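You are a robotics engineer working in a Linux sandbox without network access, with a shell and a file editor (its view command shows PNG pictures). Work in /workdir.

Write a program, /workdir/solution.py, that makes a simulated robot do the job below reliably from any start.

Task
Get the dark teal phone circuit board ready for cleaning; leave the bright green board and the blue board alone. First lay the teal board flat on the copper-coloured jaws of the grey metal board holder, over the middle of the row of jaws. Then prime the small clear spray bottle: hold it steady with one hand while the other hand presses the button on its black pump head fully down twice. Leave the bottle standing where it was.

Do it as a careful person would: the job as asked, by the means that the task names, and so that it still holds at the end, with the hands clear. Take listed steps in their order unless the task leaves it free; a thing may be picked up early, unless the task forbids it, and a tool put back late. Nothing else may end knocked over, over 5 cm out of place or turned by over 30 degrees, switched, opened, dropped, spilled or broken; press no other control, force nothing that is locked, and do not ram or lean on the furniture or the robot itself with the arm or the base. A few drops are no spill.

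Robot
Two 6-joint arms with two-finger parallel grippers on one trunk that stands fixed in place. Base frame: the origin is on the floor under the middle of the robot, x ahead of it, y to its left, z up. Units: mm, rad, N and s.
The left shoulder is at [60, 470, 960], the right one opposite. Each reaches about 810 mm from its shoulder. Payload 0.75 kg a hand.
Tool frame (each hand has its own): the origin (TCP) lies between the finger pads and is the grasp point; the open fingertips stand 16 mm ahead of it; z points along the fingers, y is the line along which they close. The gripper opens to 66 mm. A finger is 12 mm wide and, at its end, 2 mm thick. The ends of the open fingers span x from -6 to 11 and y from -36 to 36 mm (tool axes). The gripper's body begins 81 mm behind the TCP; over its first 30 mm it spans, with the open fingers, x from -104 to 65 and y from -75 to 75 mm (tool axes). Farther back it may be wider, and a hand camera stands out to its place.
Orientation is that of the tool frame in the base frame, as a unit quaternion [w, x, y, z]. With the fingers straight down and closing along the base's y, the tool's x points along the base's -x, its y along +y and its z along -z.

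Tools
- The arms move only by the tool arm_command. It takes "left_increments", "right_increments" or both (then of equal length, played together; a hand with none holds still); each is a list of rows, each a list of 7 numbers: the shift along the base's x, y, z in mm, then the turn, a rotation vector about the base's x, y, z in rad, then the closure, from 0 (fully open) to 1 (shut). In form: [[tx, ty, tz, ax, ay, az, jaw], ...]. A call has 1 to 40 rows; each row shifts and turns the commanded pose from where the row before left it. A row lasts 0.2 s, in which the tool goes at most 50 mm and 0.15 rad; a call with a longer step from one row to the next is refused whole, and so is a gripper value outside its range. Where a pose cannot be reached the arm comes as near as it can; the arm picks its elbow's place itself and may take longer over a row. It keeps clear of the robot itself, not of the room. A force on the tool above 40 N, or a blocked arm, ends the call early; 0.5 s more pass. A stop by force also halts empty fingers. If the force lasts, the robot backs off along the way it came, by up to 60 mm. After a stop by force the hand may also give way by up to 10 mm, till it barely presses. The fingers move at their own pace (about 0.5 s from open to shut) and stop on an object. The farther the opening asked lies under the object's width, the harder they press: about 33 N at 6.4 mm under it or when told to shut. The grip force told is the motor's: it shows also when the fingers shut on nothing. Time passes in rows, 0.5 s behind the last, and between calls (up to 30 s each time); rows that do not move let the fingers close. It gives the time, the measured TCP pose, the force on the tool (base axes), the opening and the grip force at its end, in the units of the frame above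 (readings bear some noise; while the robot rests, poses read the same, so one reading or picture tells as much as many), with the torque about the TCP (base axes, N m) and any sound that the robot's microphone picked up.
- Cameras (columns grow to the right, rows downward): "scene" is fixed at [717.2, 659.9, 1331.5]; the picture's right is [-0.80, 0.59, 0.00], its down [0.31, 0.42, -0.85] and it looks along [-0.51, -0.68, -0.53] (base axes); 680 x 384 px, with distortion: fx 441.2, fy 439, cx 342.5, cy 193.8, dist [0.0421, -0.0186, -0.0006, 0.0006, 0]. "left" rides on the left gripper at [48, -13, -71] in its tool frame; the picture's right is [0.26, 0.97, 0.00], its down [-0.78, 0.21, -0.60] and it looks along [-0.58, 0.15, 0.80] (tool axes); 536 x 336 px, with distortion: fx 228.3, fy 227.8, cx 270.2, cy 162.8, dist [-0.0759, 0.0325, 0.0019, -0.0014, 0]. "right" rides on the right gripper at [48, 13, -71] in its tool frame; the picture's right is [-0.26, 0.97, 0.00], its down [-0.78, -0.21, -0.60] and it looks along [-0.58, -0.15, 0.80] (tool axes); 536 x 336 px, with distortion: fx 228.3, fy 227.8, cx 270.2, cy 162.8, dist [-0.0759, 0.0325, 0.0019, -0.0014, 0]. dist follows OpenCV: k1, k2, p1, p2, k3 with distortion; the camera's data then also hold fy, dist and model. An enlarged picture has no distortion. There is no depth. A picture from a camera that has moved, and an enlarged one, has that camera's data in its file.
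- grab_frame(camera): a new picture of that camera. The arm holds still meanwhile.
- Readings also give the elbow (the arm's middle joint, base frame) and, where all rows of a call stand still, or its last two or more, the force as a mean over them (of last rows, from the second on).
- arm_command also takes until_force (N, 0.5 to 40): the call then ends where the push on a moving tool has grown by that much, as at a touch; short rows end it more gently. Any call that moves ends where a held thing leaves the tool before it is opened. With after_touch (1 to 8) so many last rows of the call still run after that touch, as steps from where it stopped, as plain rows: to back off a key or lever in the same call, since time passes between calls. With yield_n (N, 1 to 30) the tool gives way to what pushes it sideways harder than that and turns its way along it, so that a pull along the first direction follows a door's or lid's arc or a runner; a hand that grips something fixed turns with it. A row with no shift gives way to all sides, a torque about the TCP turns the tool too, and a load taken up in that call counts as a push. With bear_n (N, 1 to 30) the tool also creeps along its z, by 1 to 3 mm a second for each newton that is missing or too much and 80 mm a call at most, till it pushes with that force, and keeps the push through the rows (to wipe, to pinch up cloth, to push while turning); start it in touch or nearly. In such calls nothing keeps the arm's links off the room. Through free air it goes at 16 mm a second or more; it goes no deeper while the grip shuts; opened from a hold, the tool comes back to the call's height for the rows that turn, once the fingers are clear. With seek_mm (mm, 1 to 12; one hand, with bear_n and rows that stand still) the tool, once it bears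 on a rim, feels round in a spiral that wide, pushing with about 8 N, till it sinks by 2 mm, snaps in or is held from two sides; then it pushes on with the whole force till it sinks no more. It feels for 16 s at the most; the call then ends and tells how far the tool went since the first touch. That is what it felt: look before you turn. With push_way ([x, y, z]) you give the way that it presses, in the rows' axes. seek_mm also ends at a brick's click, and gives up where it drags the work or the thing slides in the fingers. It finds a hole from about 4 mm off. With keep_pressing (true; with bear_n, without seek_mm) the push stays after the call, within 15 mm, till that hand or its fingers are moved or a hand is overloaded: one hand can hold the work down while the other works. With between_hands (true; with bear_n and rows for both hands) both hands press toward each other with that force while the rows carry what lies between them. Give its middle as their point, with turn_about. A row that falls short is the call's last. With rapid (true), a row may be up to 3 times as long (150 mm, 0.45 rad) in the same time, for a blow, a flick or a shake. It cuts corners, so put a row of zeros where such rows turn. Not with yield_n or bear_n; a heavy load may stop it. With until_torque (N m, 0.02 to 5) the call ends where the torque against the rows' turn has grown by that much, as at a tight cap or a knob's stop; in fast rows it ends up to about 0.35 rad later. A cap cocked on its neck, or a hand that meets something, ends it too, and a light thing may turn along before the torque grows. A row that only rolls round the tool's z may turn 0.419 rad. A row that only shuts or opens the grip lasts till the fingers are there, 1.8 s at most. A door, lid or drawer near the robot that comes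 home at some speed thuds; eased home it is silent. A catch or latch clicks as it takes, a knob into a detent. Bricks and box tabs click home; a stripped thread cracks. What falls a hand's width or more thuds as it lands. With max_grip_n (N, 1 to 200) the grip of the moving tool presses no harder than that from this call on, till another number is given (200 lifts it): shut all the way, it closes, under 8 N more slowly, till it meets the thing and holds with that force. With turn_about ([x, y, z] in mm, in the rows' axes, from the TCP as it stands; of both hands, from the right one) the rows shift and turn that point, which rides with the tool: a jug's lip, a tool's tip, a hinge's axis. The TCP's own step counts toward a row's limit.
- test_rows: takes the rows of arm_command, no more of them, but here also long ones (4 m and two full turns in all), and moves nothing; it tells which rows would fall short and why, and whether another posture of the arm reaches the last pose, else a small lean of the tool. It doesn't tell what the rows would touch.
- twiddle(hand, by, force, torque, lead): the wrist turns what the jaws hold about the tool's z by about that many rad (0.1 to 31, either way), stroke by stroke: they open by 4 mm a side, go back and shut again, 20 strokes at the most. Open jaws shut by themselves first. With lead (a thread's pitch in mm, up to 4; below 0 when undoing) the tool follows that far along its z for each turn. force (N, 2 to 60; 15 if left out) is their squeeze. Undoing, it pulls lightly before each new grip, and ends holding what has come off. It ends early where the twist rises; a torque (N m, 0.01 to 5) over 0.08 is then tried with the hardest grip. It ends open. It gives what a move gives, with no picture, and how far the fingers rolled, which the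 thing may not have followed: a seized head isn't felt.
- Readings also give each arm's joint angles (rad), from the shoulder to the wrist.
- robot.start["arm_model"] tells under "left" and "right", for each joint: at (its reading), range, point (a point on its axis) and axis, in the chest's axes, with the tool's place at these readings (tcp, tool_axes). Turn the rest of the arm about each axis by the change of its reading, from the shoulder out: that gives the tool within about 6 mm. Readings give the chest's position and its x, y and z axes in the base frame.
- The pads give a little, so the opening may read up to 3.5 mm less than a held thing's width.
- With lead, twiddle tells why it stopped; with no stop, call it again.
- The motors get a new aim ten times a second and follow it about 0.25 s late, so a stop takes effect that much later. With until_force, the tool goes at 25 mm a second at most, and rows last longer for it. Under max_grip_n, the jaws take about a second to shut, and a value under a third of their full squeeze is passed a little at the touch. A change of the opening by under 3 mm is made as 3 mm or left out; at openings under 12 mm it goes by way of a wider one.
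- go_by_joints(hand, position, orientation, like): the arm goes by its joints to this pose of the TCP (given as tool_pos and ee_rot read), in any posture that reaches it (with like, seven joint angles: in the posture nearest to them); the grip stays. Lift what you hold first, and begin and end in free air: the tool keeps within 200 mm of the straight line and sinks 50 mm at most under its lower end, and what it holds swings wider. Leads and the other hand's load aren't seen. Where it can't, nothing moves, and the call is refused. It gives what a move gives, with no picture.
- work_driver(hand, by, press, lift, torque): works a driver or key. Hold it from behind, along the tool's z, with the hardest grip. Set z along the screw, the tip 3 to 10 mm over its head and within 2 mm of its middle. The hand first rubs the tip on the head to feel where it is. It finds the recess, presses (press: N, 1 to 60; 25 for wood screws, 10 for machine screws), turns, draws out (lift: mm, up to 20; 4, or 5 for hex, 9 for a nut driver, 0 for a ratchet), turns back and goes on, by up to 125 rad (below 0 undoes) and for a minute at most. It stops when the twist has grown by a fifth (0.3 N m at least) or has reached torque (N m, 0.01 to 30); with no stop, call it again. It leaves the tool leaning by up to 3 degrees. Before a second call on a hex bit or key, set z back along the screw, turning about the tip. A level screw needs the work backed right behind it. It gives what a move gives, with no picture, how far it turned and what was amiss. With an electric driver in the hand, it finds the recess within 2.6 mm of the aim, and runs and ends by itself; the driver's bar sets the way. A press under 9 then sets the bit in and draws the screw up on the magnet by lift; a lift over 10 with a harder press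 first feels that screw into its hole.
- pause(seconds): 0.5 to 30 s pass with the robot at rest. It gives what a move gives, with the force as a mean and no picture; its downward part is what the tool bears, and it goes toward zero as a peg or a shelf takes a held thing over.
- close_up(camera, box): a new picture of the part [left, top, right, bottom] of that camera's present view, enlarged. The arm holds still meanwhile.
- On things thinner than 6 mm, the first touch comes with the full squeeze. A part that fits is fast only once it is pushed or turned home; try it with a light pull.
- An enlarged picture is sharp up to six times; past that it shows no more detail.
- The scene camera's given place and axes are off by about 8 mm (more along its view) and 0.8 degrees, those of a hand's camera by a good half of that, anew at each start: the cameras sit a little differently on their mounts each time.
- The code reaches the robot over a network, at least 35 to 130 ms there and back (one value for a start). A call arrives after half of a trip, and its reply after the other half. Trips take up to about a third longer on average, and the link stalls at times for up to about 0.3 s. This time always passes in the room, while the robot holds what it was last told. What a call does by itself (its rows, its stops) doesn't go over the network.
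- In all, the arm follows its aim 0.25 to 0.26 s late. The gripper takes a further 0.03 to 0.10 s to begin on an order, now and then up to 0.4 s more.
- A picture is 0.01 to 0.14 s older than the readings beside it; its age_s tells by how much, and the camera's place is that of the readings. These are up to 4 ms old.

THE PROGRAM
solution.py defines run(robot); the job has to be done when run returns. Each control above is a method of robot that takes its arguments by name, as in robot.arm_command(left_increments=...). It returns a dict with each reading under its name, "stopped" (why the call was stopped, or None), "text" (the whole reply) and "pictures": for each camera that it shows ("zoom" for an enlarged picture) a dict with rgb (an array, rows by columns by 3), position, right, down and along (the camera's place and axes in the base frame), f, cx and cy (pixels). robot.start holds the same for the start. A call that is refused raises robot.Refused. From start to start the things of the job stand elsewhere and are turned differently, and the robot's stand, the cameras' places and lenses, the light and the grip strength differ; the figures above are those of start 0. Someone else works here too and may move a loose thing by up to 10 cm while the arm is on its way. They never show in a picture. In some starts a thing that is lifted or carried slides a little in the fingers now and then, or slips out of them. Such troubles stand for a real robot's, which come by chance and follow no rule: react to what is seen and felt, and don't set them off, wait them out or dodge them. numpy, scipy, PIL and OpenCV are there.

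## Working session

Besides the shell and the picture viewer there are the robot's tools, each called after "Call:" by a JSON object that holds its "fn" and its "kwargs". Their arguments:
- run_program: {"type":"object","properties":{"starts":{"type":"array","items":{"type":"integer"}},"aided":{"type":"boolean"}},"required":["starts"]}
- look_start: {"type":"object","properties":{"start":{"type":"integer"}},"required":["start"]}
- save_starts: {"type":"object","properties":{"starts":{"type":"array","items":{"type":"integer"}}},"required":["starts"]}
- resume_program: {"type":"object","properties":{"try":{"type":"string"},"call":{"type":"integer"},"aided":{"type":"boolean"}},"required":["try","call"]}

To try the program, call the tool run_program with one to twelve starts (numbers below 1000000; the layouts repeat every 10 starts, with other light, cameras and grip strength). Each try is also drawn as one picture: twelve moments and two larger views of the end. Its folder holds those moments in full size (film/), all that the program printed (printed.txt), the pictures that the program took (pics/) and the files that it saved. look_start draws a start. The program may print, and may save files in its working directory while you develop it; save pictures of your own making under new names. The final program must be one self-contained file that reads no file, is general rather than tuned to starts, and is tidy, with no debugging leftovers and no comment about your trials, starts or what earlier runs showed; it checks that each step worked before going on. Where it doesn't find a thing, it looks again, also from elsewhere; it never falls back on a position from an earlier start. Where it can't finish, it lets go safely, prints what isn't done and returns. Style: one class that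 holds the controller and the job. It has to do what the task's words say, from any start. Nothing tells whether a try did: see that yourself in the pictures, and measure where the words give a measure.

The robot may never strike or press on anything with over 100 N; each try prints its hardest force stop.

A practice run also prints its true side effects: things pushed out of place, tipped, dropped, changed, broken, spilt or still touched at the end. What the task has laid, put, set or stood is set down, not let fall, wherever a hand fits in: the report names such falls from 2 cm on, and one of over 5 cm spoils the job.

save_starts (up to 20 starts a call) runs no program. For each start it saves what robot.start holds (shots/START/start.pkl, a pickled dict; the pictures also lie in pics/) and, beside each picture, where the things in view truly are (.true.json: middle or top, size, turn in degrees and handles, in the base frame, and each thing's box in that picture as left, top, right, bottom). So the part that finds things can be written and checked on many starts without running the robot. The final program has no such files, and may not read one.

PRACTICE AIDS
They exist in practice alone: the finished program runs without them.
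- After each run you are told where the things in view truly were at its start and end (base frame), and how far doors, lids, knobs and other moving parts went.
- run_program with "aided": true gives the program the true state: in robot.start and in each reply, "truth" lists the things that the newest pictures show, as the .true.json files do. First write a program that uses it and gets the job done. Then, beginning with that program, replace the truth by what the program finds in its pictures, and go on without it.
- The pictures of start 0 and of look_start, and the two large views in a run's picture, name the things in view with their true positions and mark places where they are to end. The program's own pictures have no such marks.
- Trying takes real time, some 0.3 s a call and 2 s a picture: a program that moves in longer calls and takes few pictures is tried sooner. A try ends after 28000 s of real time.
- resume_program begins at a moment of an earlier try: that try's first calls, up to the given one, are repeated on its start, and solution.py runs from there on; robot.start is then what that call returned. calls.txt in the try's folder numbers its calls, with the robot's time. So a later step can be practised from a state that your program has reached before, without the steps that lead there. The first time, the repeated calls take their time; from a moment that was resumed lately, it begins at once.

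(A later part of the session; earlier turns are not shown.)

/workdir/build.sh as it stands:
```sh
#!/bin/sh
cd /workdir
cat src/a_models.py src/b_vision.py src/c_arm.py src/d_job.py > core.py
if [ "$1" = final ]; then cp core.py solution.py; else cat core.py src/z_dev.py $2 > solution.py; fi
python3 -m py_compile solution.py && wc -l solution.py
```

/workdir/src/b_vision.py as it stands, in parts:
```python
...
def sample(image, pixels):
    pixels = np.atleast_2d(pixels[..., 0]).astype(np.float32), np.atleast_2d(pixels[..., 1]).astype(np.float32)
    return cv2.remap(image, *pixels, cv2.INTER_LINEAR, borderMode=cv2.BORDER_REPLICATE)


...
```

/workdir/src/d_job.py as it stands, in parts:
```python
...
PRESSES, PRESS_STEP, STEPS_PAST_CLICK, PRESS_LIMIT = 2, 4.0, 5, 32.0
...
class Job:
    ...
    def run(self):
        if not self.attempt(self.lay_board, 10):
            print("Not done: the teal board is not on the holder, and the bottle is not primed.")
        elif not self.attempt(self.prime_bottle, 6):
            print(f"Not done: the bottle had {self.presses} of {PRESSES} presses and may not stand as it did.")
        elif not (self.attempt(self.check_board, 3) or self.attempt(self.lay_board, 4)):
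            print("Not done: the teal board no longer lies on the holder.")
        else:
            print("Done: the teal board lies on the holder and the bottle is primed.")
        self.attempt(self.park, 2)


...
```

```bash
cd /workdir && python3 - <<'E'
import re
p='src/b_vision.py'; s=open(p).read()
old='''    pixels = np.atleast_2d(pixels[..., 0]).astype(np.float32), np.atleast_2d(pixels[..., 1]).astype(np.float32)
    return cv2.remap(image, *pixels, cv2.INTER_LINEAR, borderMode=cv2.BORDER_REPLICATE)
'''
new='''    u, v = (np.atleast_2d(pixels[..., axis]).astype(np.float32) for axis in (0, 1))
    return cv2.remap(image, u, v, cv2.INTER_LINEAR, borderMode=cv2.BORDER_REPLICATE)
'''
assert old in s; open(p,'w').write(s.replace(old,new))
p='src/d_job.py'; s=open(p).read()
old='''print(f"Not done: the bottle had {self.presses} of {PRESSES} presses and may not stand as it did.")'''
new='''print(f"Not done: the bottle had {self.presses} of {PRESSES} presses and may be out of place.")'''
assert old in s; open(p,'w').write(s.replace(old,new))
E
./build.sh final && awk '{ if (length($0)>110) print NR": "length($0) }' solution.py; cp solution.py old/final_candidate_1.py; md5sum solution.py
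```

```text
1078 solution.py
d3cd154a1f0c432f80bcc208b2703fd5  solution.py
```

Call:
{"fn": "run_program", "kwargs": {"starts": [160,261,362,463,564,665,766,867,968,1069]}}

```text
start 160: the program ran to its end; ended at 300 s after 203 calls; force stops 0; side effects: none; picture: runs/020_start160/film.png
truly, at the start (base frame, mm): phone mainboard middle [354.0, 294.0, 742.0], turned 97.0 degrees; board holder jaws top [521.0, 100.0, 760.0], turned -90.0 degrees; small spray bottle middle [480.0, -50.0, 792.0], turned -90.0 degrees; spray button middle [480.0, -50.0, 865.0], slid to -0.0 (shut 0.0, open 4.0); spray pump head middle [480.0, -50.0, 800.0], turned -90.0 degrees; chip clamp slider middle [473.0, 146.0, 757.0], slid to 0.0 (shut 0.0, open 20.0); chip clamp lever middle [469.0, 83.0, 757.0], turned to 0.0 degrees (shut 0.0, open 80.0); left holder jaw middle [521.0, 129.0, 757.0], slid to 0.0 (shut -4.0, open 16.0); holder screw knob middle [521.0, 143.0, 751.0], turned to 0.0 degrees (shut -480.0, open 1920.0); circuit board holder middle [501.0, 100.0, 752.0], turned -90.0 degrees; right holder jaw middle [521.0, 71.0, 757.0], slid to -0.0 (shut -4.0, open 16.0)
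truly, at the end (base frame, mm): phone mainboard middle [521.0, 99.0, 766.0], turned 90.0 degrees; board holder jaws top [521.0, 100.0, 760.0], turned -90.0 degrees; small spray bottle middle [482.0, -48.0, 792.0], turned -90.0 degrees; spray button middle [482.0, -48.0, 865.0], slid to -0.0 (shut 0.0, open 4.0); chip clamp slider middle [473.0, 145.0, 757.0], slid to 0.0 (shut 0.0, open 20.0); spray pump head middle [482.0, -48.0, 800.0], turned -90.0 degrees; chip clamp lever middle [469.0, 83.0, 757.0], turned to 0.0 degrees (shut 0.0, open 80.0); left holder jaw middle [521.0, 129.0, 757.0], slid to -0.0 (shut -4.0, open 16.0); holder screw knob middle [521.0, 143.0, 751.0], turned to -0.0 degrees (shut -480.0, open 1920.0); circuit board holder middle [501.0, 100.0, 752.0], turned -90.0 degrees; right holder jaw middle [521.0, 71.0, 757.0], slid to -0.0 (shut -4.0, open 16.0)
truly, parts that move: spray button slides from 0 (shut) to 4 (open) mm: -0 at the start, -0 to 4.4 on the way, -0 at the end; chip clamp slider slides from 0 (shut) to 20 (open) mm: 0 at the start, 0 to 0 on the way, 0 at the end; chip clamp lever turns from 0 (shut) to 80 (open) degrees: 0 at the start, 0 to 0 on the way, 0 at the end; left holder jaw slides from -4 (shut) to 16 (open) mm: 0 at the start, 0 to 0 on the way, -0 at the end; holder screw knob turns from -480 (shut) to 1920 (open) degrees: 0 at the start, 0 to 0 on the way, -0 at the end; right holder jaw slides from -4 (shut) to 16 (open) mm: -0 at the start, -0 to -0 on the way, -0 at the end
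Letting go, since the board has moved.
Letting go, since a move was stopped: stopped in row 14 (left hand): the held thing left the tool; the commanded pose is now the measured one.
Letting go, since a move was stopped: stopped in row 4 (left hand): the held thing left the tool; the commanded pose is now the measured one.
Done: the teal board lies on the holder and the bottle is primed.

start 261: the program ran to its end; ended at 205 s after 131 calls; force stops 0; side effects: none; picture: runs/020_start261/film.png
truly, at the start (base frame, mm): phone mainboard middle [517.0, 237.0, 742.0], turned 118.0 degrees; board holder jaws top [471.0, 50.0, 760.0], turned -90.0 degrees; small spray bottle middle [430.0, -100.0, 792.0], turned -90.0 degrees; spray button middle [430.0, -100.0, 865.0], slid to -0.0 (shut 0.0, open 4.0); chip clamp slider middle [423.0, 96.0, 757.0], slid to 0.0 (shut 0.0, open 20.0); spray pump head middle [430.0, -100.0, 800.0], turned -90.0 degrees; holder screw knob middle [471.0, 93.0, 751.0], turned to 0.0 degrees (shut -480.0, open 1920.0); left holder jaw middle [471.0, 79.0, 757.0], slid to 0.0 (shut -4.0, open 16.0); chip clamp lever middle [419.0, 33.0, 757.0], turned to 0.0 degrees (shut 0.0, open 80.0); circuit board holder middle [451.0, 50.0, 752.0], turned -90.0 degrees; right holder jaw middle [471.0, 21.0, 757.0], slid to -0.0 (shut -4.0, open 16.0); cotton swab middle [638.0, 280.0, 742.0], turned -138.0 degrees; cotton swab middle [676.0, 218.0, 742.0], turned -96.0 degrees
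truly, at the end (base frame, mm): phone mainboard middle [472.0, 51.0, 766.0], turned 90.0 degrees; board holder jaws top [471.0, 50.0, 760.0], turned -90.0 degrees; small spray bottle middle [430.0, -100.0, 792.0], turned -90.0 degrees; spray button middle [430.0, -100.0, 865.0], slid to -0.0 (shut 0.0, open 4.0); chip clamp slider middle [423.0, 95.0, 757.0], slid to 0.0 (shut 0.0, open 20.0); spray pump head middle [430.0, -100.0, 800.0], turned -90.0 degrees; holder screw knob middle [471.0, 93.0, 751.0], turned to -0.0 degrees (shut -480.0, open 1920.0); left holder jaw middle [471.0, 79.0, 757.0], slid to 0.0 (shut -4.0, open 16.0); chip clamp lever middle [419.0, 33.0, 757.0], turned to 0.0 degrees (shut 0.0, open 80.0); circuit board holder middle [450.0, 50.0, 752.0], turned -90.0 degrees; right holder jaw middle [471.0, 21.0, 757.0], slid to -0.0 (shut -4.0, open 16.0); cotton swab middle [638.0, 280.0, 742.0], turned -138.0 degrees; cotton swab middle [676.0, 218.0, 742.0], turned -96.0 degrees
truly, parts that move: spray button slides from 0 (shut) to 4 (open) mm: -0 at the start, -0 to 4.4 on the way, -0 at the end; chip clamp slider slides from 0 (shut) to 20 (open) mm: 0 at the start, 0 to 0 on the way, 0 at the end; holder screw knob turns from -480 (shut) to 1920 (open) degrees: 0 at the start, 0 to 0 on the way, -0 at the end; left holder jaw slides from -4 (shut) to 16 (open) mm: 0 at the start, 0 to 0 on the way, 0 at the end; chip clamp lever turns from 0 (shut) to 80 (open) degrees: 0 at the start, 0 to 0 on the way, 0 at the end; right holder jaw slides from -4 (shut) to 16 (open) mm: -0 at the start, -0 to -0 on the way, -0 at the end
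Done: the teal board lies on the holder and the bottle is primed.

start 362: the program ran to its end; ended at 192 s after 122 calls; force stops 0; side effects: none; picture: runs/020_start362/film.png
truly, at the start (base frame, mm): phone mainboard middle [523.0, 337.0, 742.0], turned 141.0 degrees; board holder jaws top [521.0, 50.0, 760.0], turned -90.0 degrees; small spray bottle middle [480.0, -100.0, 792.0], turned -90.0 degrees; spray button middle [480.0, -100.0, 865.0], slid to -0.0 (shut 0.0, open 4.0); spray pump head middle [480.0, -100.0, 800.0], turned -90.0 degrees; chip clamp slider middle [473.0, 96.0, 757.0], slid to 0.0 (shut 0.0, open 20.0); holder screw knob middle [521.0, 93.0, 751.0], turned to 0.0 degrees (shut -480.0, open 1920.0); left holder jaw middle [521.0, 79.0, 757.0], slid to 0.0 (shut -4.0, open 16.0); chip clamp lever middle [469.0, 33.0, 757.0], turned to 0.0 degrees (shut 0.0, open 80.0); circuit board holder middle [501.0, 50.0, 752.0], turned -90.0 degrees; right holder jaw middle [521.0, 21.0, 757.0], slid to -0.0 (shut -4.0, open 16.0)
truly, at the end (base frame, mm): phone mainboard middle [522.0, 49.0, 766.0], turned 90.0 degrees; board holder jaws top [521.0, 50.0, 760.0], turned -90.0 degrees; small spray bottle middle [481.0, -99.0, 792.0], turned -90.0 degrees; spray button middle [481.0, -99.0, 865.0], slid to -0.0 (shut 0.0, open 4.0); spray pump head middle [481.0, -99.0, 800.0], turned -90.0 degrees; chip clamp slider middle [473.0, 96.0, 757.0], slid to 0.0 (shut 0.0, open 20.0); holder screw knob middle [521.0, 93.0, 751.0], turned to -0.0 degrees (shut -480.0, open 1920.0); left holder jaw middle [521.0, 79.0, 757.0], slid to -0.0 (shut -4.0, open 16.0); chip clamp lever middle [469.0, 33.0, 757.0], turned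 to 0.0 degrees (shut 0.0, open 80.0); circuit board holder middle [501.0, 50.0, 752.0], turned -90.0 degrees; right holder jaw middle [521.0, 21.0, 757.0], slid to -0.0 (shut -4.0, open 16.0)
truly, parts that move: spray button slides from 0 (shut) to 4 (open) mm: -0 at the start, -0 to 4.4 on the way, -0 at the end; chip clamp slider slides from 0 (shut) to 20 (open) mm: 0 at the start, 0 to 0 on the way, 0 at the end; holder screw knob turns from -480 (shut) to 1920 (open) degrees: 0 at the start, 0 to 0 on the way, -0 at the end; left holder jaw slides from -4 (shut) to 16 (open) mm: 0 at the start, 0 to 0 on the way, -0 at the end; chip clamp lever turns from 0 (shut) to 80 (open) degrees: 0 at the start, 0 to 0 on the way, 0 at the end; right holder jaw slides from -4 (shut) to 16 (open) mm: -0 at the start, -0 to -0 on the way, -0 at the end
Done: the teal board lies on the holder and the bottle is primed.

start 463: the program ran to its end; ended at 197 s after 124 calls; force stops 0; side effects: none; picture: runs/020_start463/film.png
truly, at the start (base frame, mm): phone mainboard middle [275.0, 228.0, 742.0], turned -24.0 degrees; board holder jaws top [421.0, 50.0, 760.0], turned -90.0 degrees; small spray bottle middle [380.0, -100.0, 792.0], turned -90.0 degrees; spray button middle [380.0, -100.0, 865.0], slid to -0.0 (shut 0.0, open 4.0); spray pump head middle [380.0, -100.0, 800.0], turned -90.0 degrees; chip clamp lever middle [369.0, 33.0, 757.0], turned to 0.0 degrees (shut 0.0, open 80.0); right holder jaw middle [421.0, 21.0, 757.0], slid to -0.0 (shut -4.0, open 16.0); chip clamp slider middle [373.0, 96.0, 757.0], slid to 0.0 (shut 0.0, open 20.0); circuit board holder middle [401.0, 50.0, 752.0], turned -90.0 degrees; left holder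 jaw middle [421.0, 79.0, 757.0], slid to 0.0 (shut -4.0, open 16.0); holder screw knob middle [421.0, 93.0, 751.0], turned to 0.0 degrees (shut -480.0, open 1920.0); microfibre cloth middle [603.0, -102.0, 743.0], its own corners [[505.0, -9.0, 743.0], [509.0, -195.0, 743.0], [695.0, -192.0, 743.0], [691.0, -6.0, 743.0]], 100% lying open; phone mainboard middle [535.0, -316.0, 746.0], turned -89.0 degrees; board tray middle [565.0, -315.0, 747.0], turned -88.0 degrees; phone mainboard middle [600.0, -314.0, 746.0], turned -86.0 degrees
truly, at the end (base frame, mm): phone mainboard middle [422.0, 51.0, 766.0], turned 90.0 degrees; board holder jaws top [421.0, 50.0, 760.0], turned -90.0 degrees; small spray bottle middle [379.0, -100.0, 792.0], turned -91.0 degrees; spray button middle [379.0, -100.0, 865.0], slid to -0.0 (shut 0.0, open 4.0); spray pump head middle [379.0, -100.0, 800.0], turned -91.0 degrees; chip clamp lever middle [369.0, 33.0, 757.0], turned to 0.0 degrees (shut 0.0, open 80.0); right holder jaw middle [421.0, 21.0, 757.0], slid to -0.0 (shut -4.0, open 16.0); chip clamp slider middle [373.0, 96.0, 757.0], slid to 0.0 (shut 0.0, open 20.0); circuit board holder middle [401.0, 50.0, 752.0], turned -90.0 degrees; left holder jaw middle [421.0, 79.0, 757.0], slid to 0.0 (shut -4.0, open 16.0); holder screw knob middle [421.0, 93.0, 751.0], turned to -0.0 degrees (shut -480.0, open 1920.0); microfibre cloth middle [603.0, -102.0, 743.0], its own corners [[505.0, -9.0, 743.0], [509.0, -195.0, 743.0], [695.0, -192.0, 743.0], [691.0, -6.0, 743.0]], 100% lying open; phone mainboard middle [535.0, -316.0, 746.0], turned -89.0 degrees; board tray middle [565.0, -315.0, 747.0], turned -88.0 degrees; phone mainboard middle [600.0, -314.0, 746.0], turned -86.0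 degrees
truly, parts that move: spray button slides from 0 (shut) to 4 (open) mm: -0 at the start, -0 to 4.4 on the way, -0 at the end; chip clamp lever turns from 0 (shut) to 80 (open) degrees: 0 at the start, 0 to 0 on the way, 0 at the end; right holder jaw slides from -4 (shut) to 16 (open) mm: -0 at the start, -0 to -0 on the way, -0 at the end; chip clamp slider slides from 0 (shut) to 20 (open) mm: 0 at the start, 0 to 0 on the way, 0 at the end; left holder jaw slides from -4 (shut) to 16 (open) mm: 0 at the start, 0 to 0 on the way, 0 at the end; holder screw knob turns from -480 (shut) to 1920 (open) degrees: 0 at the start, 0 to 0 on the way, -0 at the end
Done: the teal board lies on the holder and the bottle is primed.

start 564: the program ran to its end; ended at 230 s after 144 calls; force stops 1, the hardest at 40 N; side effects: none; picture: runs/020_start564/film.png
truly, at the start (base frame, mm): phone mainboard middle [307.0, 281.0, 742.0], turned 178.0 degrees; board holder jaws top [421.0, 50.0, 760.0], turned -90.0 degrees; small spray bottle middle [380.0, -100.0, 792.0], turned -90.0 degrees; spray button middle [380.0, -100.0, 865.0], slid to -0.0 (shut 0.0, open 4.0); spray pump head middle [380.0, -100.0, 800.0], turned -90.0 degrees; chip clamp slider middle [373.0, 96.0, 757.0], slid to 0.0 (shut 0.0, open 20.0); left holder jaw middle [421.0, 79.0, 757.0], slid to 0.0 (shut -4.0, open 16.0); chip clamp lever middle [369.0, 33.0, 757.0], turned to 0.0 degrees (shut 0.0, open 80.0); holder screw knob middle [421.0, 93.0, 751.0], turned to 0.0 degrees (shut -480.0, open 1920.0); circuit board holder middle [401.0, 50.0, 752.0], turned -90.0 degrees; right holder jaw middle [421.0, 21.0, 757.0], slid to -0.0 (shut -4.0, open 16.0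)
truly, at the end (base frame, mm): phone mainboard middle [421.0, 48.0, 766.0], turned -90.0 degrees; board holder jaws top [421.0, 50.0, 760.0], turned -90.0 degrees; small spray bottle middle [381.0, -99.0, 792.0], turned -90.0 degrees; spray button middle [381.0, -99.0, 865.0], slid to -0.0 (shut 0.0, open 4.0); spray pump head middle [381.0, -99.0, 800.0], turned -90.0 degrees; chip clamp slider middle [373.0, 96.0, 757.0], slid to 0.0 (shut 0.0, open 20.0); left holder jaw middle [421.0, 79.0, 757.0], slid to 0.0 (shut -4.0, open 16.0); holder screw knob middle [421.0, 93.0, 751.0], turned to 0.0 degrees (shut -480.0, open 1920.0); chip clamp lever middle [369.0, 33.0, 757.0], turned to 0.0 degrees (shut 0.0, open 80.0); circuit board holder middle [401.0, 50.0, 752.0], turned -90.0 degrees; right holder jaw middle [421.0, 21.0, 757.0], slid to 0.0 (shut -4.0, open 16.0)
truly, parts that move: spray button slides from 0 (shut) to 4 (open) mm: -0 at the start, -0 to 4.4 on the way, -0 at the end; chip clamp slider slides from 0 (shut) to 20 (open) mm: 0 at the start, 0 to 0 on the way, 0 at the end; left holder jaw slides from -4 (shut) to 16 (open) mm: 0 at the start, 0 to 0 on the way, 0 at the end; chip clamp lever turns from 0 (shut) to 80 (open) degrees: 0 at the start, 0 to 0 on the way, 0 at the end; holder screw knob turns from -480 (shut) to 1920 (open) degrees: 0 at the start, 0 to 0 on the way, 0 at the end; right holder jaw slides from -4 (shut) to 16 (open) mm: -0 at the start, -0 to -0 on the way, 0 at the end
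Letting go, since a move was stopped: stopped in row 11 (left hand): the held thing left the tool; the commanded pose is now the measured one.
Letting go, since a move was stopped: stopped in row 3 (right hand): the force on the tool passed its limit at 40 N (the readings are from after the stop); the commanded pose is now the measured one.
Done: the teal board lies on the holder and the bottle is primed.

start 665: the program ran to its end; ended at 207 s after 131 calls; force stops 0; side effects: none; picture: runs/020_start665/film.png
truly, at the start (base frame, mm): phone mainboard middle [456.0, 244.0, 742.0], turned 25.0 degrees; board holder jaws top [521.0, 50.0, 760.0], turned -90.0 degrees; small spray bottle middle [480.0, -100.0, 792.0], turned -90.0 degrees; spray button middle [480.0, -100.0, 865.0], slid to -0.0 (shut 0.0, open 4.0); spray pump head middle [480.0, -100.0, 800.0], turned -90.0 degrees; chip clamp slider middle [473.0, 95.0, 757.0], slid to 0.0 (shut 0.0, open 20.0); chip clamp lever middle [469.0, 33.0, 757.0], turned to 0.0 degrees (shut 0.0, open 80.0); left holder jaw middle [521.0, 79.0, 757.0], slid to 0.0 (shut -4.0, open 16.0); holder screw knob middle [521.0, 93.0, 751.0], turned to 0.0 degrees (shut -480.0, open 1920.0); circuit board holder middle [501.0, 50.0, 752.0], turned -90.0 degrees; right holder jaw middle [521.0, 21.0, 757.0], slid to -0.0 (shut -4.0, open 16.0)
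truly, at the end (base frame, mm): phone mainboard middle [522.0, 50.0, 766.0], turned 90.0 degrees; board holder jaws top [521.0, 50.0, 760.0], turned -90.0 degrees; small spray bottle middle [479.0, -100.0, 792.0], turned -90.0 degrees; spray button middle [479.0, -100.0, 865.0], slid to -0.0 (shut 0.0, open 4.0); spray pump head middle [479.0, -100.0, 800.0], turned -90.0 degrees; chip clamp slider middle [473.0, 95.0, 757.0], slid to 0.0 (shut 0.0, open 20.0); chip clamp lever middle [469.0, 33.0, 757.0], turned to 0.0 degrees (shut 0.0, open 80.0); left holder jaw middle [521.0, 79.0, 757.0], slid to -0.0 (shut -4.0, open 16.0); holder screw knob middle [521.0, 93.0, 751.0], turned to -0.0 degrees (shut -480.0, open 1920.0); circuit board holder middle [501.0, 50.0, 752.0], turned -90.0 degrees; right holder jaw middle [521.0, 21.0, 757.0], slid to -0.0 (shut -4.0, open 16.0)
truly, parts that move: spray button slides from 0 (shut) to 4 (open) mm: -0 at the start, -0 to 4.4 on the way, -0 at the end; chip clamp slider slides from 0 (shut) to 20 (open) mm: 0 at the start, 0 to 0 on the way, 0 at the end; chip clamp lever turns from 0 (shut) to 80 (open) degrees: 0 at the start, 0 to 0 on the way, 0 at the end; left holder jaw slides from -4 (shut) to 16 (open) mm: 0 at the start, 0 to 0 on the way, -0 at the end; holder screw knob turns from -480 (shut) to 1920 (open) degrees: 0 at the start, 0 to 0 on the way, -0 at the end; right holder jaw slides from -4 (shut) to 16 (open) mm: -0 at the start, -0 to -0 on the way, -0 at the end
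Done: the teal board lies on the holder and the bottle is primed.

start 766: the program ran to its end; ended at 195 s after 125 calls; force stops 0; side effects: none; picture: runs/020_start766/film.png
truly, at the start (base frame, mm): phone mainboard middle [441.0, 294.0, 742.0], turned -143.0 degrees; board holder jaws top [521.0, 50.0, 760.0], turned -90.0 degrees; small spray bottle middle [480.0, -100.0, 792.0], turned -90.0 degrees; spray button middle [480.0, -100.0, 865.0], slid to -0.0 (shut 0.0, open 4.0); spray pump head middle [480.0, -100.0, 800.0], turned -90.0 degrees; chip clamp slider middle [473.0, 96.0, 757.0], slid to 0.0 (shut 0.0, open 20.0); chip clamp lever middle [469.0, 33.0, 757.0], turned to 0.0 degrees (shut 0.0, open 80.0); holder screw knob middle [521.0, 93.0, 751.0], turned to 0.0 degrees (shut -480.0, open 1920.0); left holder jaw middle [521.0, 79.0, 757.0], slid to 0.0 (shut -4.0, open 16.0); circuit board holder middle [501.0, 50.0, 752.0], turned -90.0 degrees; right holder jaw middle [521.0, 21.0, 757.0], slid to -0.0 (shut -4.0, open 16.0); cotton swab middle [688.0, 280.0, 742.0], turned -138.0 degrees
truly, at the end (base frame, mm): phone mainboard middle [522.0, 50.0, 766.0], turned -90.0 degrees; board holder jaws top [521.0, 50.0, 760.0], turned -90.0 degrees; small spray bottle middle [480.0, -101.0, 792.0], turned -90.0 degrees; spray button middle [480.0, -101.0, 865.0], slid to -0.0 (shut 0.0, open 4.0); spray pump head middle [480.0, -101.0, 800.0], turned -90.0 degrees; chip clamp slider middle [473.0, 95.0, 757.0], slid to 0.0 (shut 0.0, open 20.0); chip clamp lever middle [469.0, 33.0, 757.0], turned to 0.0 degrees (shut 0.0, open 80.0); holder screw knob middle [521.0, 93.0, 751.0], turned to 0.0 degrees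 (shut -480.0, open 1920.0); left holder jaw middle [521.0, 79.0, 757.0], slid to 0.0 (shut -4.0, open 16.0); circuit board holder middle [501.0, 50.0, 752.0], turned -90.0 degrees; right holder jaw middle [521.0, 21.0, 757.0], slid to 0.0 (shut -4.0, open 16.0)
truly, parts that move: spray button slides from 0 (shut) to 4 (open) mm: -0 at the start, -0 to 4.4 on the way, -0 at the end; chip clamp slider slides from 0 (shut) to 20 (open) mm: 0 at the start, 0 to 0 on the way, 0 at the end; chip clamp lever turns from 0 (shut) to 80 (open) degrees: 0 at the start, 0 to 0 on the way, 0 at the end; holder screw knob turns from -480 (shut) to 1920 (open) degrees: 0 at the start, 0 to 0 on the way, 0 at the end; left holder jaw slides from -4 (shut) to 16 (open) mm: 0 at the start, 0 to 0 on the way, 0 at the end; right holder jaw slides from -4 (shut) to 16 (open) mm: -0 at the start, -0 to -0 on the way, 0 at the end
Done: the teal board lies on the holder and the bottle is primed.

start 867: the program ran to its end; ended at 183 s after 115 calls; force stops 0; side effects: none; picture: runs/020_start867/film.png
truly, at the start (base frame, mm): phone mainboard middle [307.0, 279.0, 742.0], turned -34.0 degrees; board holder jaws top [421.0, 100.0, 760.0], turned -90.0 degrees; small spray bottle middle [380.0, -50.0, 792.0], turned -90.0 degrees; spray button middle [380.0, -50.0, 865.0], slid to -0.0 (shut 0.0, open 4.0); spray pump head middle [380.0, -50.0, 800.0], turned -90.0 degrees; chip clamp lever middle [369.0, 83.0, 757.0], turned to 0.0 degrees (shut 0.0, open 80.0); chip clamp slider middle [373.0, 146.0, 757.0], slid to 0.0 (shut 0.0, open 20.0); right holder jaw middle [421.0, 71.0, 757.0], slid to -0.0 (shut -4.0, open 16.0); left holder jaw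 middle [421.0, 129.0, 757.0], slid to 0.0 (shut -4.0, open 16.0); holder screw knob middle [421.0, 143.0, 751.0], turned to 0.0 degrees (shut -480.0, open 1920.0); circuit board holder middle [401.0, 100.0, 752.0], turned -90.0 degrees; phone mainboard middle [535.0, -266.0, 746.0], turned -89.0 degrees
truly, at the end (base frame, mm): phone mainboard middle [421.0, 101.0, 766.0], turned 90.0 degrees; board holder jaws top [421.0, 100.0, 760.0], turned -90.0 degrees; small spray bottle middle [381.0, -49.0, 792.0], turned -90.0 degrees; spray button middle [381.0, -49.0, 865.0], slid to -0.0 (shut 0.0, open 4.0); spray pump head middle [381.0, -49.0, 800.0], turned -90.0 degrees; chip clamp lever middle [369.0, 83.0, 757.0], turned to 0.0 degrees (shut 0.0, open 80.0); chip clamp slider middle [373.0, 145.0, 757.0], slid to 0.0 (shut 0.0, open 20.0); right holder jaw middle [421.0, 71.0, 757.0], slid to -0.0 (shut -4.0, open 16.0); left holder jaw middle [421.0, 129.0, 757.0], slid to -0.0 (shut -4.0, open 16.0); holder screw knob middle [421.0, 143.0, 751.0], turned to -0.0 degrees (shut -480.0, open 1920.0); circuit board holder middle [400.0, 100.0, 752.0], turned -90.0 degrees; phone mainboard middle [535.0, -266.0, 746.0], turned -89.0 degrees
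truly, parts that move: spray button slides from 0 (shut) to 4 (open) mm: -0 at the start, -0 to 4.4 on the way, -0 at the end; chip clamp lever turns from 0 (shut) to 80 (open) degrees: 0 at the start, 0 to 0 on the way, 0 at the end; chip clamp slider slides from 0 (shut) to 20 (open) mm: 0 at the start, 0 to 0 on the way, 0 at the end; right holder jaw slides from -4 (shut) to 16 (open) mm: -0 at the start, -0 to -0 on the way, -0 at the end; left holder jaw slides from -4 (shut) to 16 (open) mm: 0 at the start, 0 to 0 on the way, -0 at the end; holder screw knob turns from -480 (shut) to 1920 (open) degrees: 0 at the start, 0 to 0 on the way, -0 at the end
Done: the teal board lies on the holder and the bottle is primed.

start 968: the program ran to its end; ended at 239 s after 152 calls; force stops 0; side effects: none; picture: runs/020_start968/film.png
truly, at the start (base frame, mm): phone mainboard middle [461.0, 311.0, 742.0], turned 20.0 degrees; board holder jaws top [471.0, 50.0, 760.0], turned -90.0 degrees; small spray bottle middle [430.0, -100.0, 792.0], turned -90.0 degrees; spray button middle [430.0, -100.0, 865.0], slid to -0.0 (shut 0.0, open 4.0); spray pump head middle [430.0, -100.0, 800.0], turned -90.0 degrees; chip clamp lever middle [419.0, 33.0, 757.0], turned to 0.0 degrees (shut 0.0, open 80.0); right holder jaw middle [471.0, 21.0, 757.0], slid to -0.0 (shut -4.0, open 16.0); circuit board holder middle [451.0, 50.0, 752.0], turned -90.0 degrees; chip clamp slider middle [423.0, 96.0, 757.0], slid to 0.0 (shut 0.0, open 20.0); left holder jaw middle [471.0, 79.0, 757.0], slid to 0.0 (shut -4.0, open 16.0); holder screw knob middle [471.0, 93.0, 751.0], turned to 0.0 degrees (shut -480.0, open 1920.0); phone mainboard middle [585.0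, -316.0, 746.0], turned -89.0 degrees; microfibre cloth middle [653.0, -102.0, 743.0], its own corners [[555.0, -9.0, 743.0], [559.0, -195.0, 743.0], [745.0, -192.0, 743.0], [741.0, -6.0, 743.0]], 100% lying open; board tray middle [615.0, -315.0, 747.0], turned -88.0 degrees
truly, at the end (base frame, mm): phone mainboard middle [474.0, 52.0, 766.0], turned 91.0 degrees; board holder jaws top [471.0, 50.0, 760.0], turned -90.0 degrees; small spray bottle middle [430.0, -100.0, 792.0], turned -90.0 degrees; spray button middle [430.0, -100.0, 865.0], slid to -0.0 (shut 0.0, open 4.0); spray pump head middle [430.0, -100.0, 800.0], turned -90.0 degrees; chip clamp lever middle [419.0, 33.0, 757.0], turned to 0.0 degrees (shut 0.0, open 80.0); right holder jaw middle [471.0, 21.0, 757.0], slid to 0.0 (shut -4.0, open 16.0); circuit board holder middle [451.0, 50.0, 752.0], turned -90.0 degrees; chip clamp slider middle [423.0, 96.0, 757.0], slid to 0.0 (shut 0.0, open 20.0); left holder jaw middle [471.0, 79.0, 757.0], slid to 0.0 (shut -4.0, open 16.0); holder screw knob middle [471.0, 93.0, 751.0], turned to 0.0 degrees (shut -480.0, open 1920.0); phone mainboard middle [585.0, -316.0, 746.0], turned -89.0 degrees; microfibre cloth middle [653.0, -102.0, 743.0], its own corners [[555.0, -9.0, 743.0], [559.0, -195.0, 743.0], [745.0, -192.0, 743.0], [741.0, -6.0, 743.0]], 100% lying open; board tray middle [615.0, -315.0, 747.0], turned -88.0 degrees
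truly, parts that move: spray button slides from 0 (shut) to 4 (open) mm: -0 at the start, -0 to 4.4 on the way, -0 at the end; chip clamp lever turns from 0 (shut) to 80 (open) degrees: 0 at the start, 0 to 0 on the way, 0 at the end; right holder jaw slides from -4 (shut) to 16 (open) mm: -0 at the start, -0 to -0 on the way, 0 at the end; chip clamp slider slides from 0 (shut) to 20 (open) mm: 0 at the start, 0 to 0 on the way, 0 at the end; left holder jaw slides from -4 (shut) to 16 (open) mm: 0 at the start, 0 to 0 on the way, 0 at the end; holder screw knob turns from -480 (shut) to 1920 (open) degrees: 0 at the start, 0 to 0 on the way, 0 at the end
Letting go, since the board is not where it was seen.
Done: the teal board lies on the holder and the bottle is primed.

start 1069: the program ran to its end; ended at 286 s after 181 calls; force stops 0; side effects: none; picture: runs/020_start1069/film.png
truly, at the start (base frame, mm): phone mainboard middle [512.0, 283.0, 742.0], turned -22.0 degrees; board holder jaws top [471.0, 50.0, 760.0], turned -90.0 degrees; small spray bottle middle [430.0, -100.0, 792.0], turned -90.0 degrees; spray button middle [430.0, -100.0, 865.0], slid to -0.0 (shut 0.0, open 4.0); chip clamp slider middle [423.0, 95.0, 757.0], slid to 0.0 (shut 0.0, open 20.0); spray pump head middle [430.0, -100.0, 800.0], turned -90.0 degrees; chip clamp lever middle [419.0, 33.0, 757.0], turned to 0.0 degrees (shut 0.0, open 80.0); left holder jaw middle [471.0, 79.0, 757.0], slid to 0.0 (shut -4.0, open 16.0); holder screw knob middle [471.0, 93.0, 751.0], turned to 0.0 degrees (shut -480.0, open 1920.0); circuit board holder middle [451.0, 50.0, 752.0], turned -90.0 degrees; right holder jaw middle [471.0, 21.0, 757.0], slid to -0.0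 (shut -4.0, open 16.0); cotton swab middle [638.0, 279.0, 742.0], turned -138.0 degrees
truly, at the end (base frame, mm): phone mainboard middle [473.0, 50.0, 766.0], turned 90.0 degrees; board holder jaws top [471.0, 50.0, 760.0], turned -90.0 degrees; small spray bottle middle [431.0, -100.0, 792.0], turned -90.0 degrees; spray button middle [431.0, -100.0, 865.0], slid to -0.0 (shut 0.0, open 4.0); chip clamp slider middle [423.0, 95.0, 757.0], slid to 0.0 (shut 0.0, open 20.0); spray pump head middle [431.0, -100.0, 800.0], turned -90.0 degrees; chip clamp lever middle [419.0, 33.0, 757.0], turned to 0.0 degrees (shut 0.0, open 80.0); left holder jaw middle [471.0, 79.0, 757.0], slid to -0.0 (shut -4.0, open 16.0); holder screw knob middle [471.0, 93.0, 751.0], turned to -0.0 degrees (shut -480.0, open 1920.0); circuit board holder middle [451.0, 50.0, 752.0], turned -90.0 degrees; right holder jaw middle [471.0, 21.0, 757.0], slid to -0.0 (shut -4.0, open 16.0); cotton swab middle [638.0, 279.0, 742.0], turned -138.0 degrees
truly, parts that move: spray button slides from 0 (shut) to 4 (open) mm: -0 at the start, -0 to 4.4 on the way, -0 at the end; chip clamp slider slides from 0 (shut) to 20 (open) mm: 0 at the start, 0 to 0 on the way, 0 at the end; chip clamp lever turns from 0 (shut) to 80 (open) degrees: 0 at the start, 0 to 0 on the way, 0 at the end; left holder jaw slides from -4 (shut) to 16 (open) mm: 0 at the start, 0 to 0 on the way, -0 at the end; holder screw knob turns from -480 (shut) to 1920 (open) degrees: 0 at the start, 0 to 0 on the way, -0 at the end; right holder jaw slides from -4 (shut) to 16 (open) mm: -0 at the start, -0 to -0 on the way, -0 at the end
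Letting go, since the board has moved.
Letting go, since the bottle has moved.
Done: the teal board lies on the holder and the bottle is primed.
```

```bash
cd /workdir; md5sum solution.py; ls runs/020_start564 runs/020_start564/film; cut -c1-260 runs/020_start564/calls.txt | sed -n 78,146p
```

```text
d3cd154a1f0c432f80bcc208b2703fd5  solution.py
runs/020_start564:
calls.txt
film
film.png
pics
printed.txt
solution.py

runs/020_start564/film:
00_0s.png
01_5s.png
02_24s.png
03_41s.png
04_61s.png
05_80s.png
06_100s.png
07_119s.png
08_147s.png
09_173s.png
10_204s.png
11_230s.png
78 127.5 s go_by_joints
79 128.9 s arm_command
80 131.4 s go_by_joints
81 131.4 s close_up
82 136.4 s grab_frame
83 140.0 s close_up
84 143.2 s arm_command
85 143.3 s grab_frame
86 147.2 s close_up
87 149.6 s arm_command
88 149.6 s close_up
89 151.7 s arm_command
90 151.8 s close_up
91 153.9 s arm_command
92 155.1 s arm_command
93 155.2 s close_up
94 158.4 s arm_command
95 160.0 s arm_command
96 161.8 s arm_command
97 161.8 s close_up
98 163.7 s arm_command
99 163.8 s close_up
100 165.7 s arm_command
101 165.7 s close_up
102 167.4 s arm_command
103 168.6 s arm_command
104 169.8 s arm_command
105 171.0 s arm_command
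106 172.2 s arm_command
107 173.3 s arm_command
108 174.5 s arm_command
109 175.7 s arm_command
110 176.9 s arm_command
111 178.7 s arm_command
112 179.9 s arm_command
113 180.0 s close_up
114 181.6 s arm_command
115 182.8 s arm_command
116 184.0 s arm_command
117 185.2 s arm_command
118 186.4 s arm_command
119 187.6 s arm_command
120 188.8 s arm_command
121 190.0 s arm_command
122 191.2 s arm_command
123 192.4 s arm_command
124 193.8 s arm_command
125 195.4 s arm_command
126 197.0 s arm_command
127 198.3 s arm_command
128 201.3 s arm_command
129 204.2 s arm_command
130 206.2 s arm_command
131 206.2 s grab_frame
132 209.8 s close_up
133 212.8 s go_by_joints
134 214.2 s arm_command
135 218.3 s go_by_joints
136 220.5 s arm_command
137 220.6 s grab_frame
138 221.2 s close_up
139 222.6 s grab_frame
140 223.3 s close_up
141 223.8 s close_up
142 226.5 s arm_command
143 228.5 s go_by_joints
144 229.9 s arm_command
```

View /workdir/runs/020_start564/film.png

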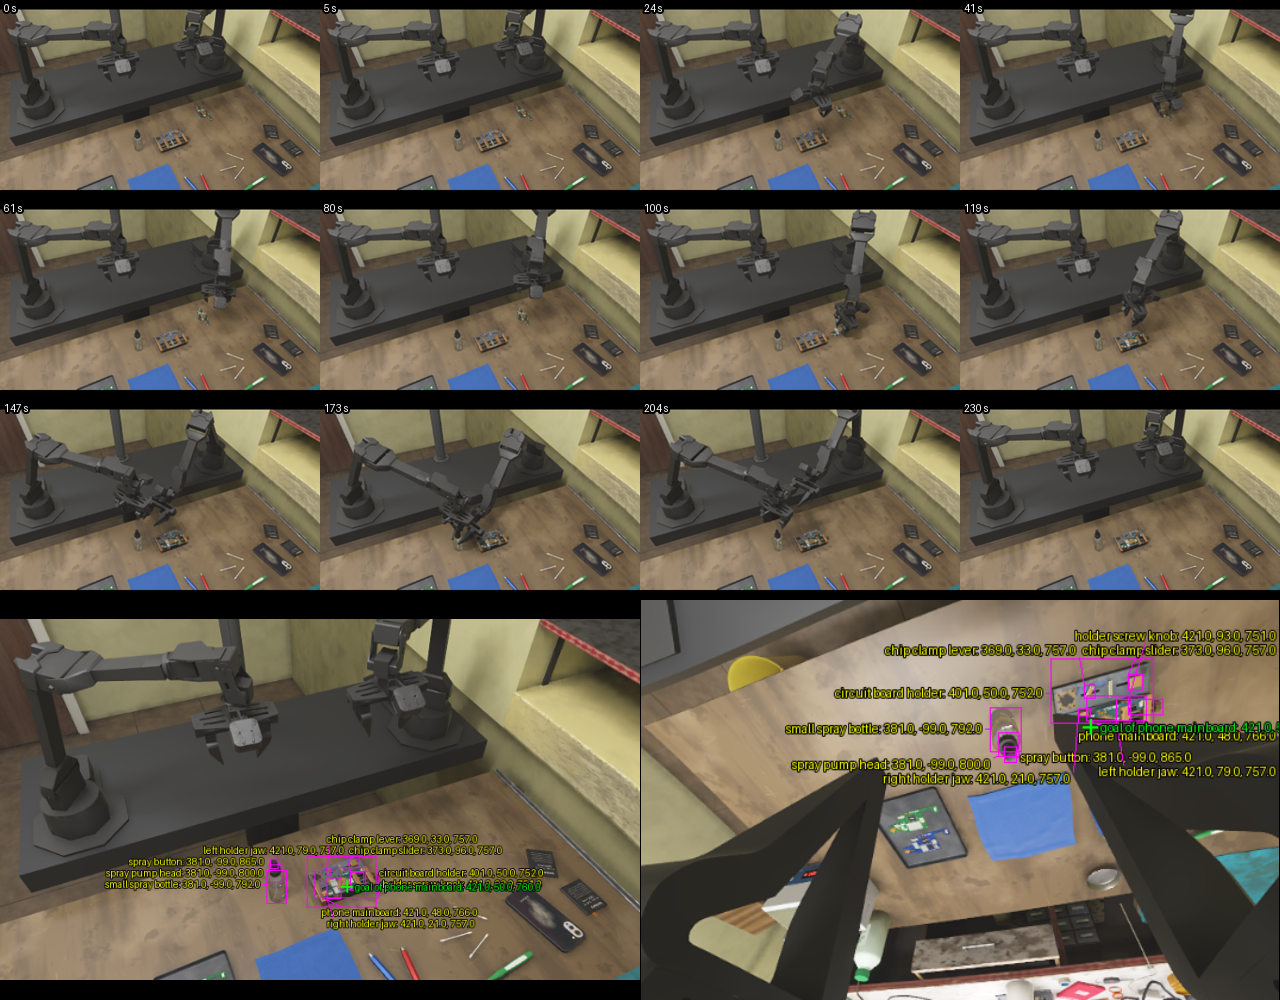

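```bash
cd /workdir && cmp solution.py old/final_candidate_1.py && cat > solution.py <<'E'
def run(robot):
    s = robot.start
    for k in ("t", "stopped", "right_tool_pos", "right_contact_force", "left_grip_width", "left_grip_force"):
        print(k, s.get(k))
    print([l for l in s["text"].splitlines() if "sound" in l or "click" in l])
E
```

```text
(no output)
```

Call:
{"fn": "resume_program", "kwargs": {"try": "020_start564", "call": 123}}

```text
start 564: the program ran to its end; ended at 192 s after 0 calls; force stops 0; side effects: spray bottle is still touched; spray button is still touched; picture: runs/021_start564/film.png
truly, at the start (base frame, mm): phone mainboard middle [307.0, 281.0, 742.0], turned 178.0 degrees; board holder jaws top [421.0, 50.0, 760.0], turned -90.0 degrees; small spray bottle middle [380.0, -100.0, 792.0], turned -90.0 degrees; spray button middle [380.0, -100.0, 865.0], slid to -0.0 (shut 0.0, open 4.0); spray pump head middle [380.0, -100.0, 800.0], turned -90.0 degrees; chip clamp slider middle [373.0, 96.0, 757.0], slid to 0.0 (shut 0.0, open 20.0); left holder jaw middle [421.0, 79.0, 757.0], slid to 0.0 (shut -4.0, open 16.0); chip clamp lever middle [369.0, 33.0, 757.0], turned to 0.0 degrees (shut 0.0, open 80.0); holder screw knob middle [421.0, 93.0, 751.0], turned to 0.0 degrees (shut -480.0, open 1920.0); circuit board holder middle [401.0, 50.0, 752.0], turned -90.0 degrees; right holder jaw middle [421.0, 21.0, 757.0], slid to -0.0 (shut -4.0, open 16.0)
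truly, at the end (base frame, mm): phone mainboard middle [421.0, 48.0, 766.0], turned -90.0 degrees; board holder jaws top [421.0, 50.0, 760.0], turned -90.0 degrees; small spray bottle middle [381.0, -99.0, 792.0], turned -90.0 degrees; spray button middle [381.0, -99.0, 861.0], slid to 4.4 (shut 0.0, open 4.0); spray pump head middle [381.0, -99.0, 800.0], turned -90.0 degrees; right holder jaw middle [421.0, 21.0, 757.0], slid to 0.0 (shut -4.0, open 16.0); chip clamp lever middle [369.0, 33.0, 757.0], turned to 0.0 degrees (shut 0.0, open 80.0); circuit board holder middle [401.0, 50.0, 752.0], turned -90.0 degrees; left holder jaw middle [421.0, 79.0, 757.0], slid to 0.0 (shut -4.0, open 16.0); chip clamp slider middle [373.0, 96.0, 757.0], slid to 0.0 (shut 0.0, open 20.0); holder screw knob middle [421.0, 93.0, 751.0], turned to 0.0 degrees (shut -480.0, open 1920.0); microfibre cloth middle [603.0, -102.0, 743.0], its own corners [[505.0, -9.0, 743.0], [509.0, -195.0, 743.0], [695.0, -192.0, 743.0], [691.0, -6.0, 743.0]], 100% lying open; phone mainboard middle [535.0, -316.0, 746.0], turned -89.0 degrees; board tray middle [565.0, -315.0, 747.0], turned -88.0 degrees; flat precision screwdriver middle [656.0, 44.0, 746.0], turned 14.0 degrees; cross precision screwdriver middle [671.0, 90.0, 746.0], turned -6.0 degrees
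truly, parts that move: spray button slides from 0 (shut) to 4 (open) mm: -0 at the start, -0 to 4.4 on the way, 4.4 at the end; chip clamp slider slides from 0 (shut) to 20 (open) mm: 0 at the start, 0 to 0 on the way, 0 at the end; left holder jaw slides from -4 (shut) to 16 (open) mm: 0 at the start, 0 to 0 on the way, 0 at the end; chip clamp lever turns from 0 (shut) to 80 (open) degrees: 0 at the start, 0 to 0 on the way, 0 at the end; holder screw knob turns from -480 (shut) to 1920 (open) degrees: 0 at the start, 0 to 0 on the way, 0 at the end; right holder jaw slides from -4 (shut) to 16 (open) mm: -0 at the start, -0 to -0 on the way, 0 at the end
t 192.4
stopped None
right_tool_pos [377.7, -92.1, 880.7]
right_contact_force [6.1, 8.7, 30.0]
left_grip_width 34.1
left_grip_force 8.4
[]
```

Call:
{"fn": "resume_program", "kwargs": {"try": "020_start564", "call": 111}}

```text
start 564: the program ran to its end; ended at 179 s after 0 calls; force stops 0; side effects: spray bottle is still touched; picture: runs/022_start564/film.png
truly, at the start (base frame, mm): phone mainboard middle [307.0, 281.0, 742.0], turned 178.0 degrees; board holder jaws top [421.0, 50.0, 760.0], turned -90.0 degrees; small spray bottle middle [380.0, -100.0, 792.0], turned -90.0 degrees; spray button middle [380.0, -100.0, 865.0], slid to -0.0 (shut 0.0, open 4.0); spray pump head middle [380.0, -100.0, 800.0], turned -90.0 degrees; chip clamp slider middle [373.0, 96.0, 757.0], slid to 0.0 (shut 0.0, open 20.0); left holder jaw middle [421.0, 79.0, 757.0], slid to 0.0 (shut -4.0, open 16.0); chip clamp lever middle [369.0, 33.0, 757.0], turned to 0.0 degrees (shut 0.0, open 80.0); holder screw knob middle [421.0, 93.0, 751.0], turned to 0.0 degrees (shut -480.0, open 1920.0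); circuit board holder middle [401.0, 50.0, 752.0], turned -90.0 degrees; right holder jaw middle [421.0, 21.0, 757.0], slid to -0.0 (shut -4.0, open 16.0)
truly, at the end (base frame, mm): phone mainboard middle [421.0, 48.0, 766.0], turned -90.0 degrees; board holder jaws top [421.0, 50.0, 760.0], turned -90.0 degrees; small spray bottle middle [381.0, -99.0, 792.0], turned -90.0 degrees; spray button middle [382.0, -99.0, 865.0], slid to -0.0 (shut 0.0, open 4.0); spray pump head middle [381.0, -99.0, 800.0], turned -90.0 degrees; right holder jaw middle [421.0, 21.0, 757.0], slid to 0.0 (shut -4.0, open 16.0); chip clamp lever middle [369.0, 33.0, 757.0], turned to 0.0 degrees (shut 0.0, open 80.0); circuit board holder middle [401.0, 50.0, 752.0], turned -90.0 degrees; left holder jaw middle [421.0, 79.0, 757.0], slid to 0.0 (shut -4.0, open 16.0); chip clamp slider middle [373.0, 96.0, 757.0], slid to 0.0 (shut 0.0, open 20.0); holder screw knob middle [421.0, 93.0, 751.0], turned to 0.0 degrees (shut -480.0, open 1920.0); microfibre cloth middle [603.0, -102.0, 743.0], its own corners [[505.0, -9.0, 743.0], [509.0, -195.0, 743.0], [695.0, -192.0, 743.0], [691.0, -6.0, 743.0]], 100% lying open; phone mainboard middle [535.0, -316.0, 746.0], turned -89.0 degrees; board tray middle [565.0, -315.0, 747.0], turned -88.0 degrees; flat precision screwdriver middle [656.0, 44.0, 746.0], turned 14.0 degrees; cross precision screwdriver middle [671.0, 90.0, 746.0], turned -6.0 degrees
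truly, parts that move: spray button slides from 0 (shut) to 4 (open) mm: -0 at the start, -0 to 4.4 on the way, -0 at the end; chip clamp slider slides from 0 (shut) to 20 (open) mm: 0 at the start, 0 to 0 on the way, 0 at the end; left holder jaw slides from -4 (shut) to 16 (open) mm: 0 at the start, 0 to 0 on the way, 0 at the end; chip clamp lever turns from 0 (shut) to 80 (open) degrees: 0 at the start, 0 to 0 on the way, 0 at the end; holder screw knob turns from -480 (shut) to 1920 (open) degrees: 0 at the start, 0 to 0 on the way, 0 at the end; right holder jaw slides from -4 (shut) to 16 (open) mm: -0 at the start, -0 to -0 on the way, 0 at the end
t 178.7
stopped None
right_tool_pos [377.5, -90.7, 894.7]
right_contact_force [-2.0, -1.9, -8.5]
left_grip_width 34.1
left_grip_force 8.4
[]
```

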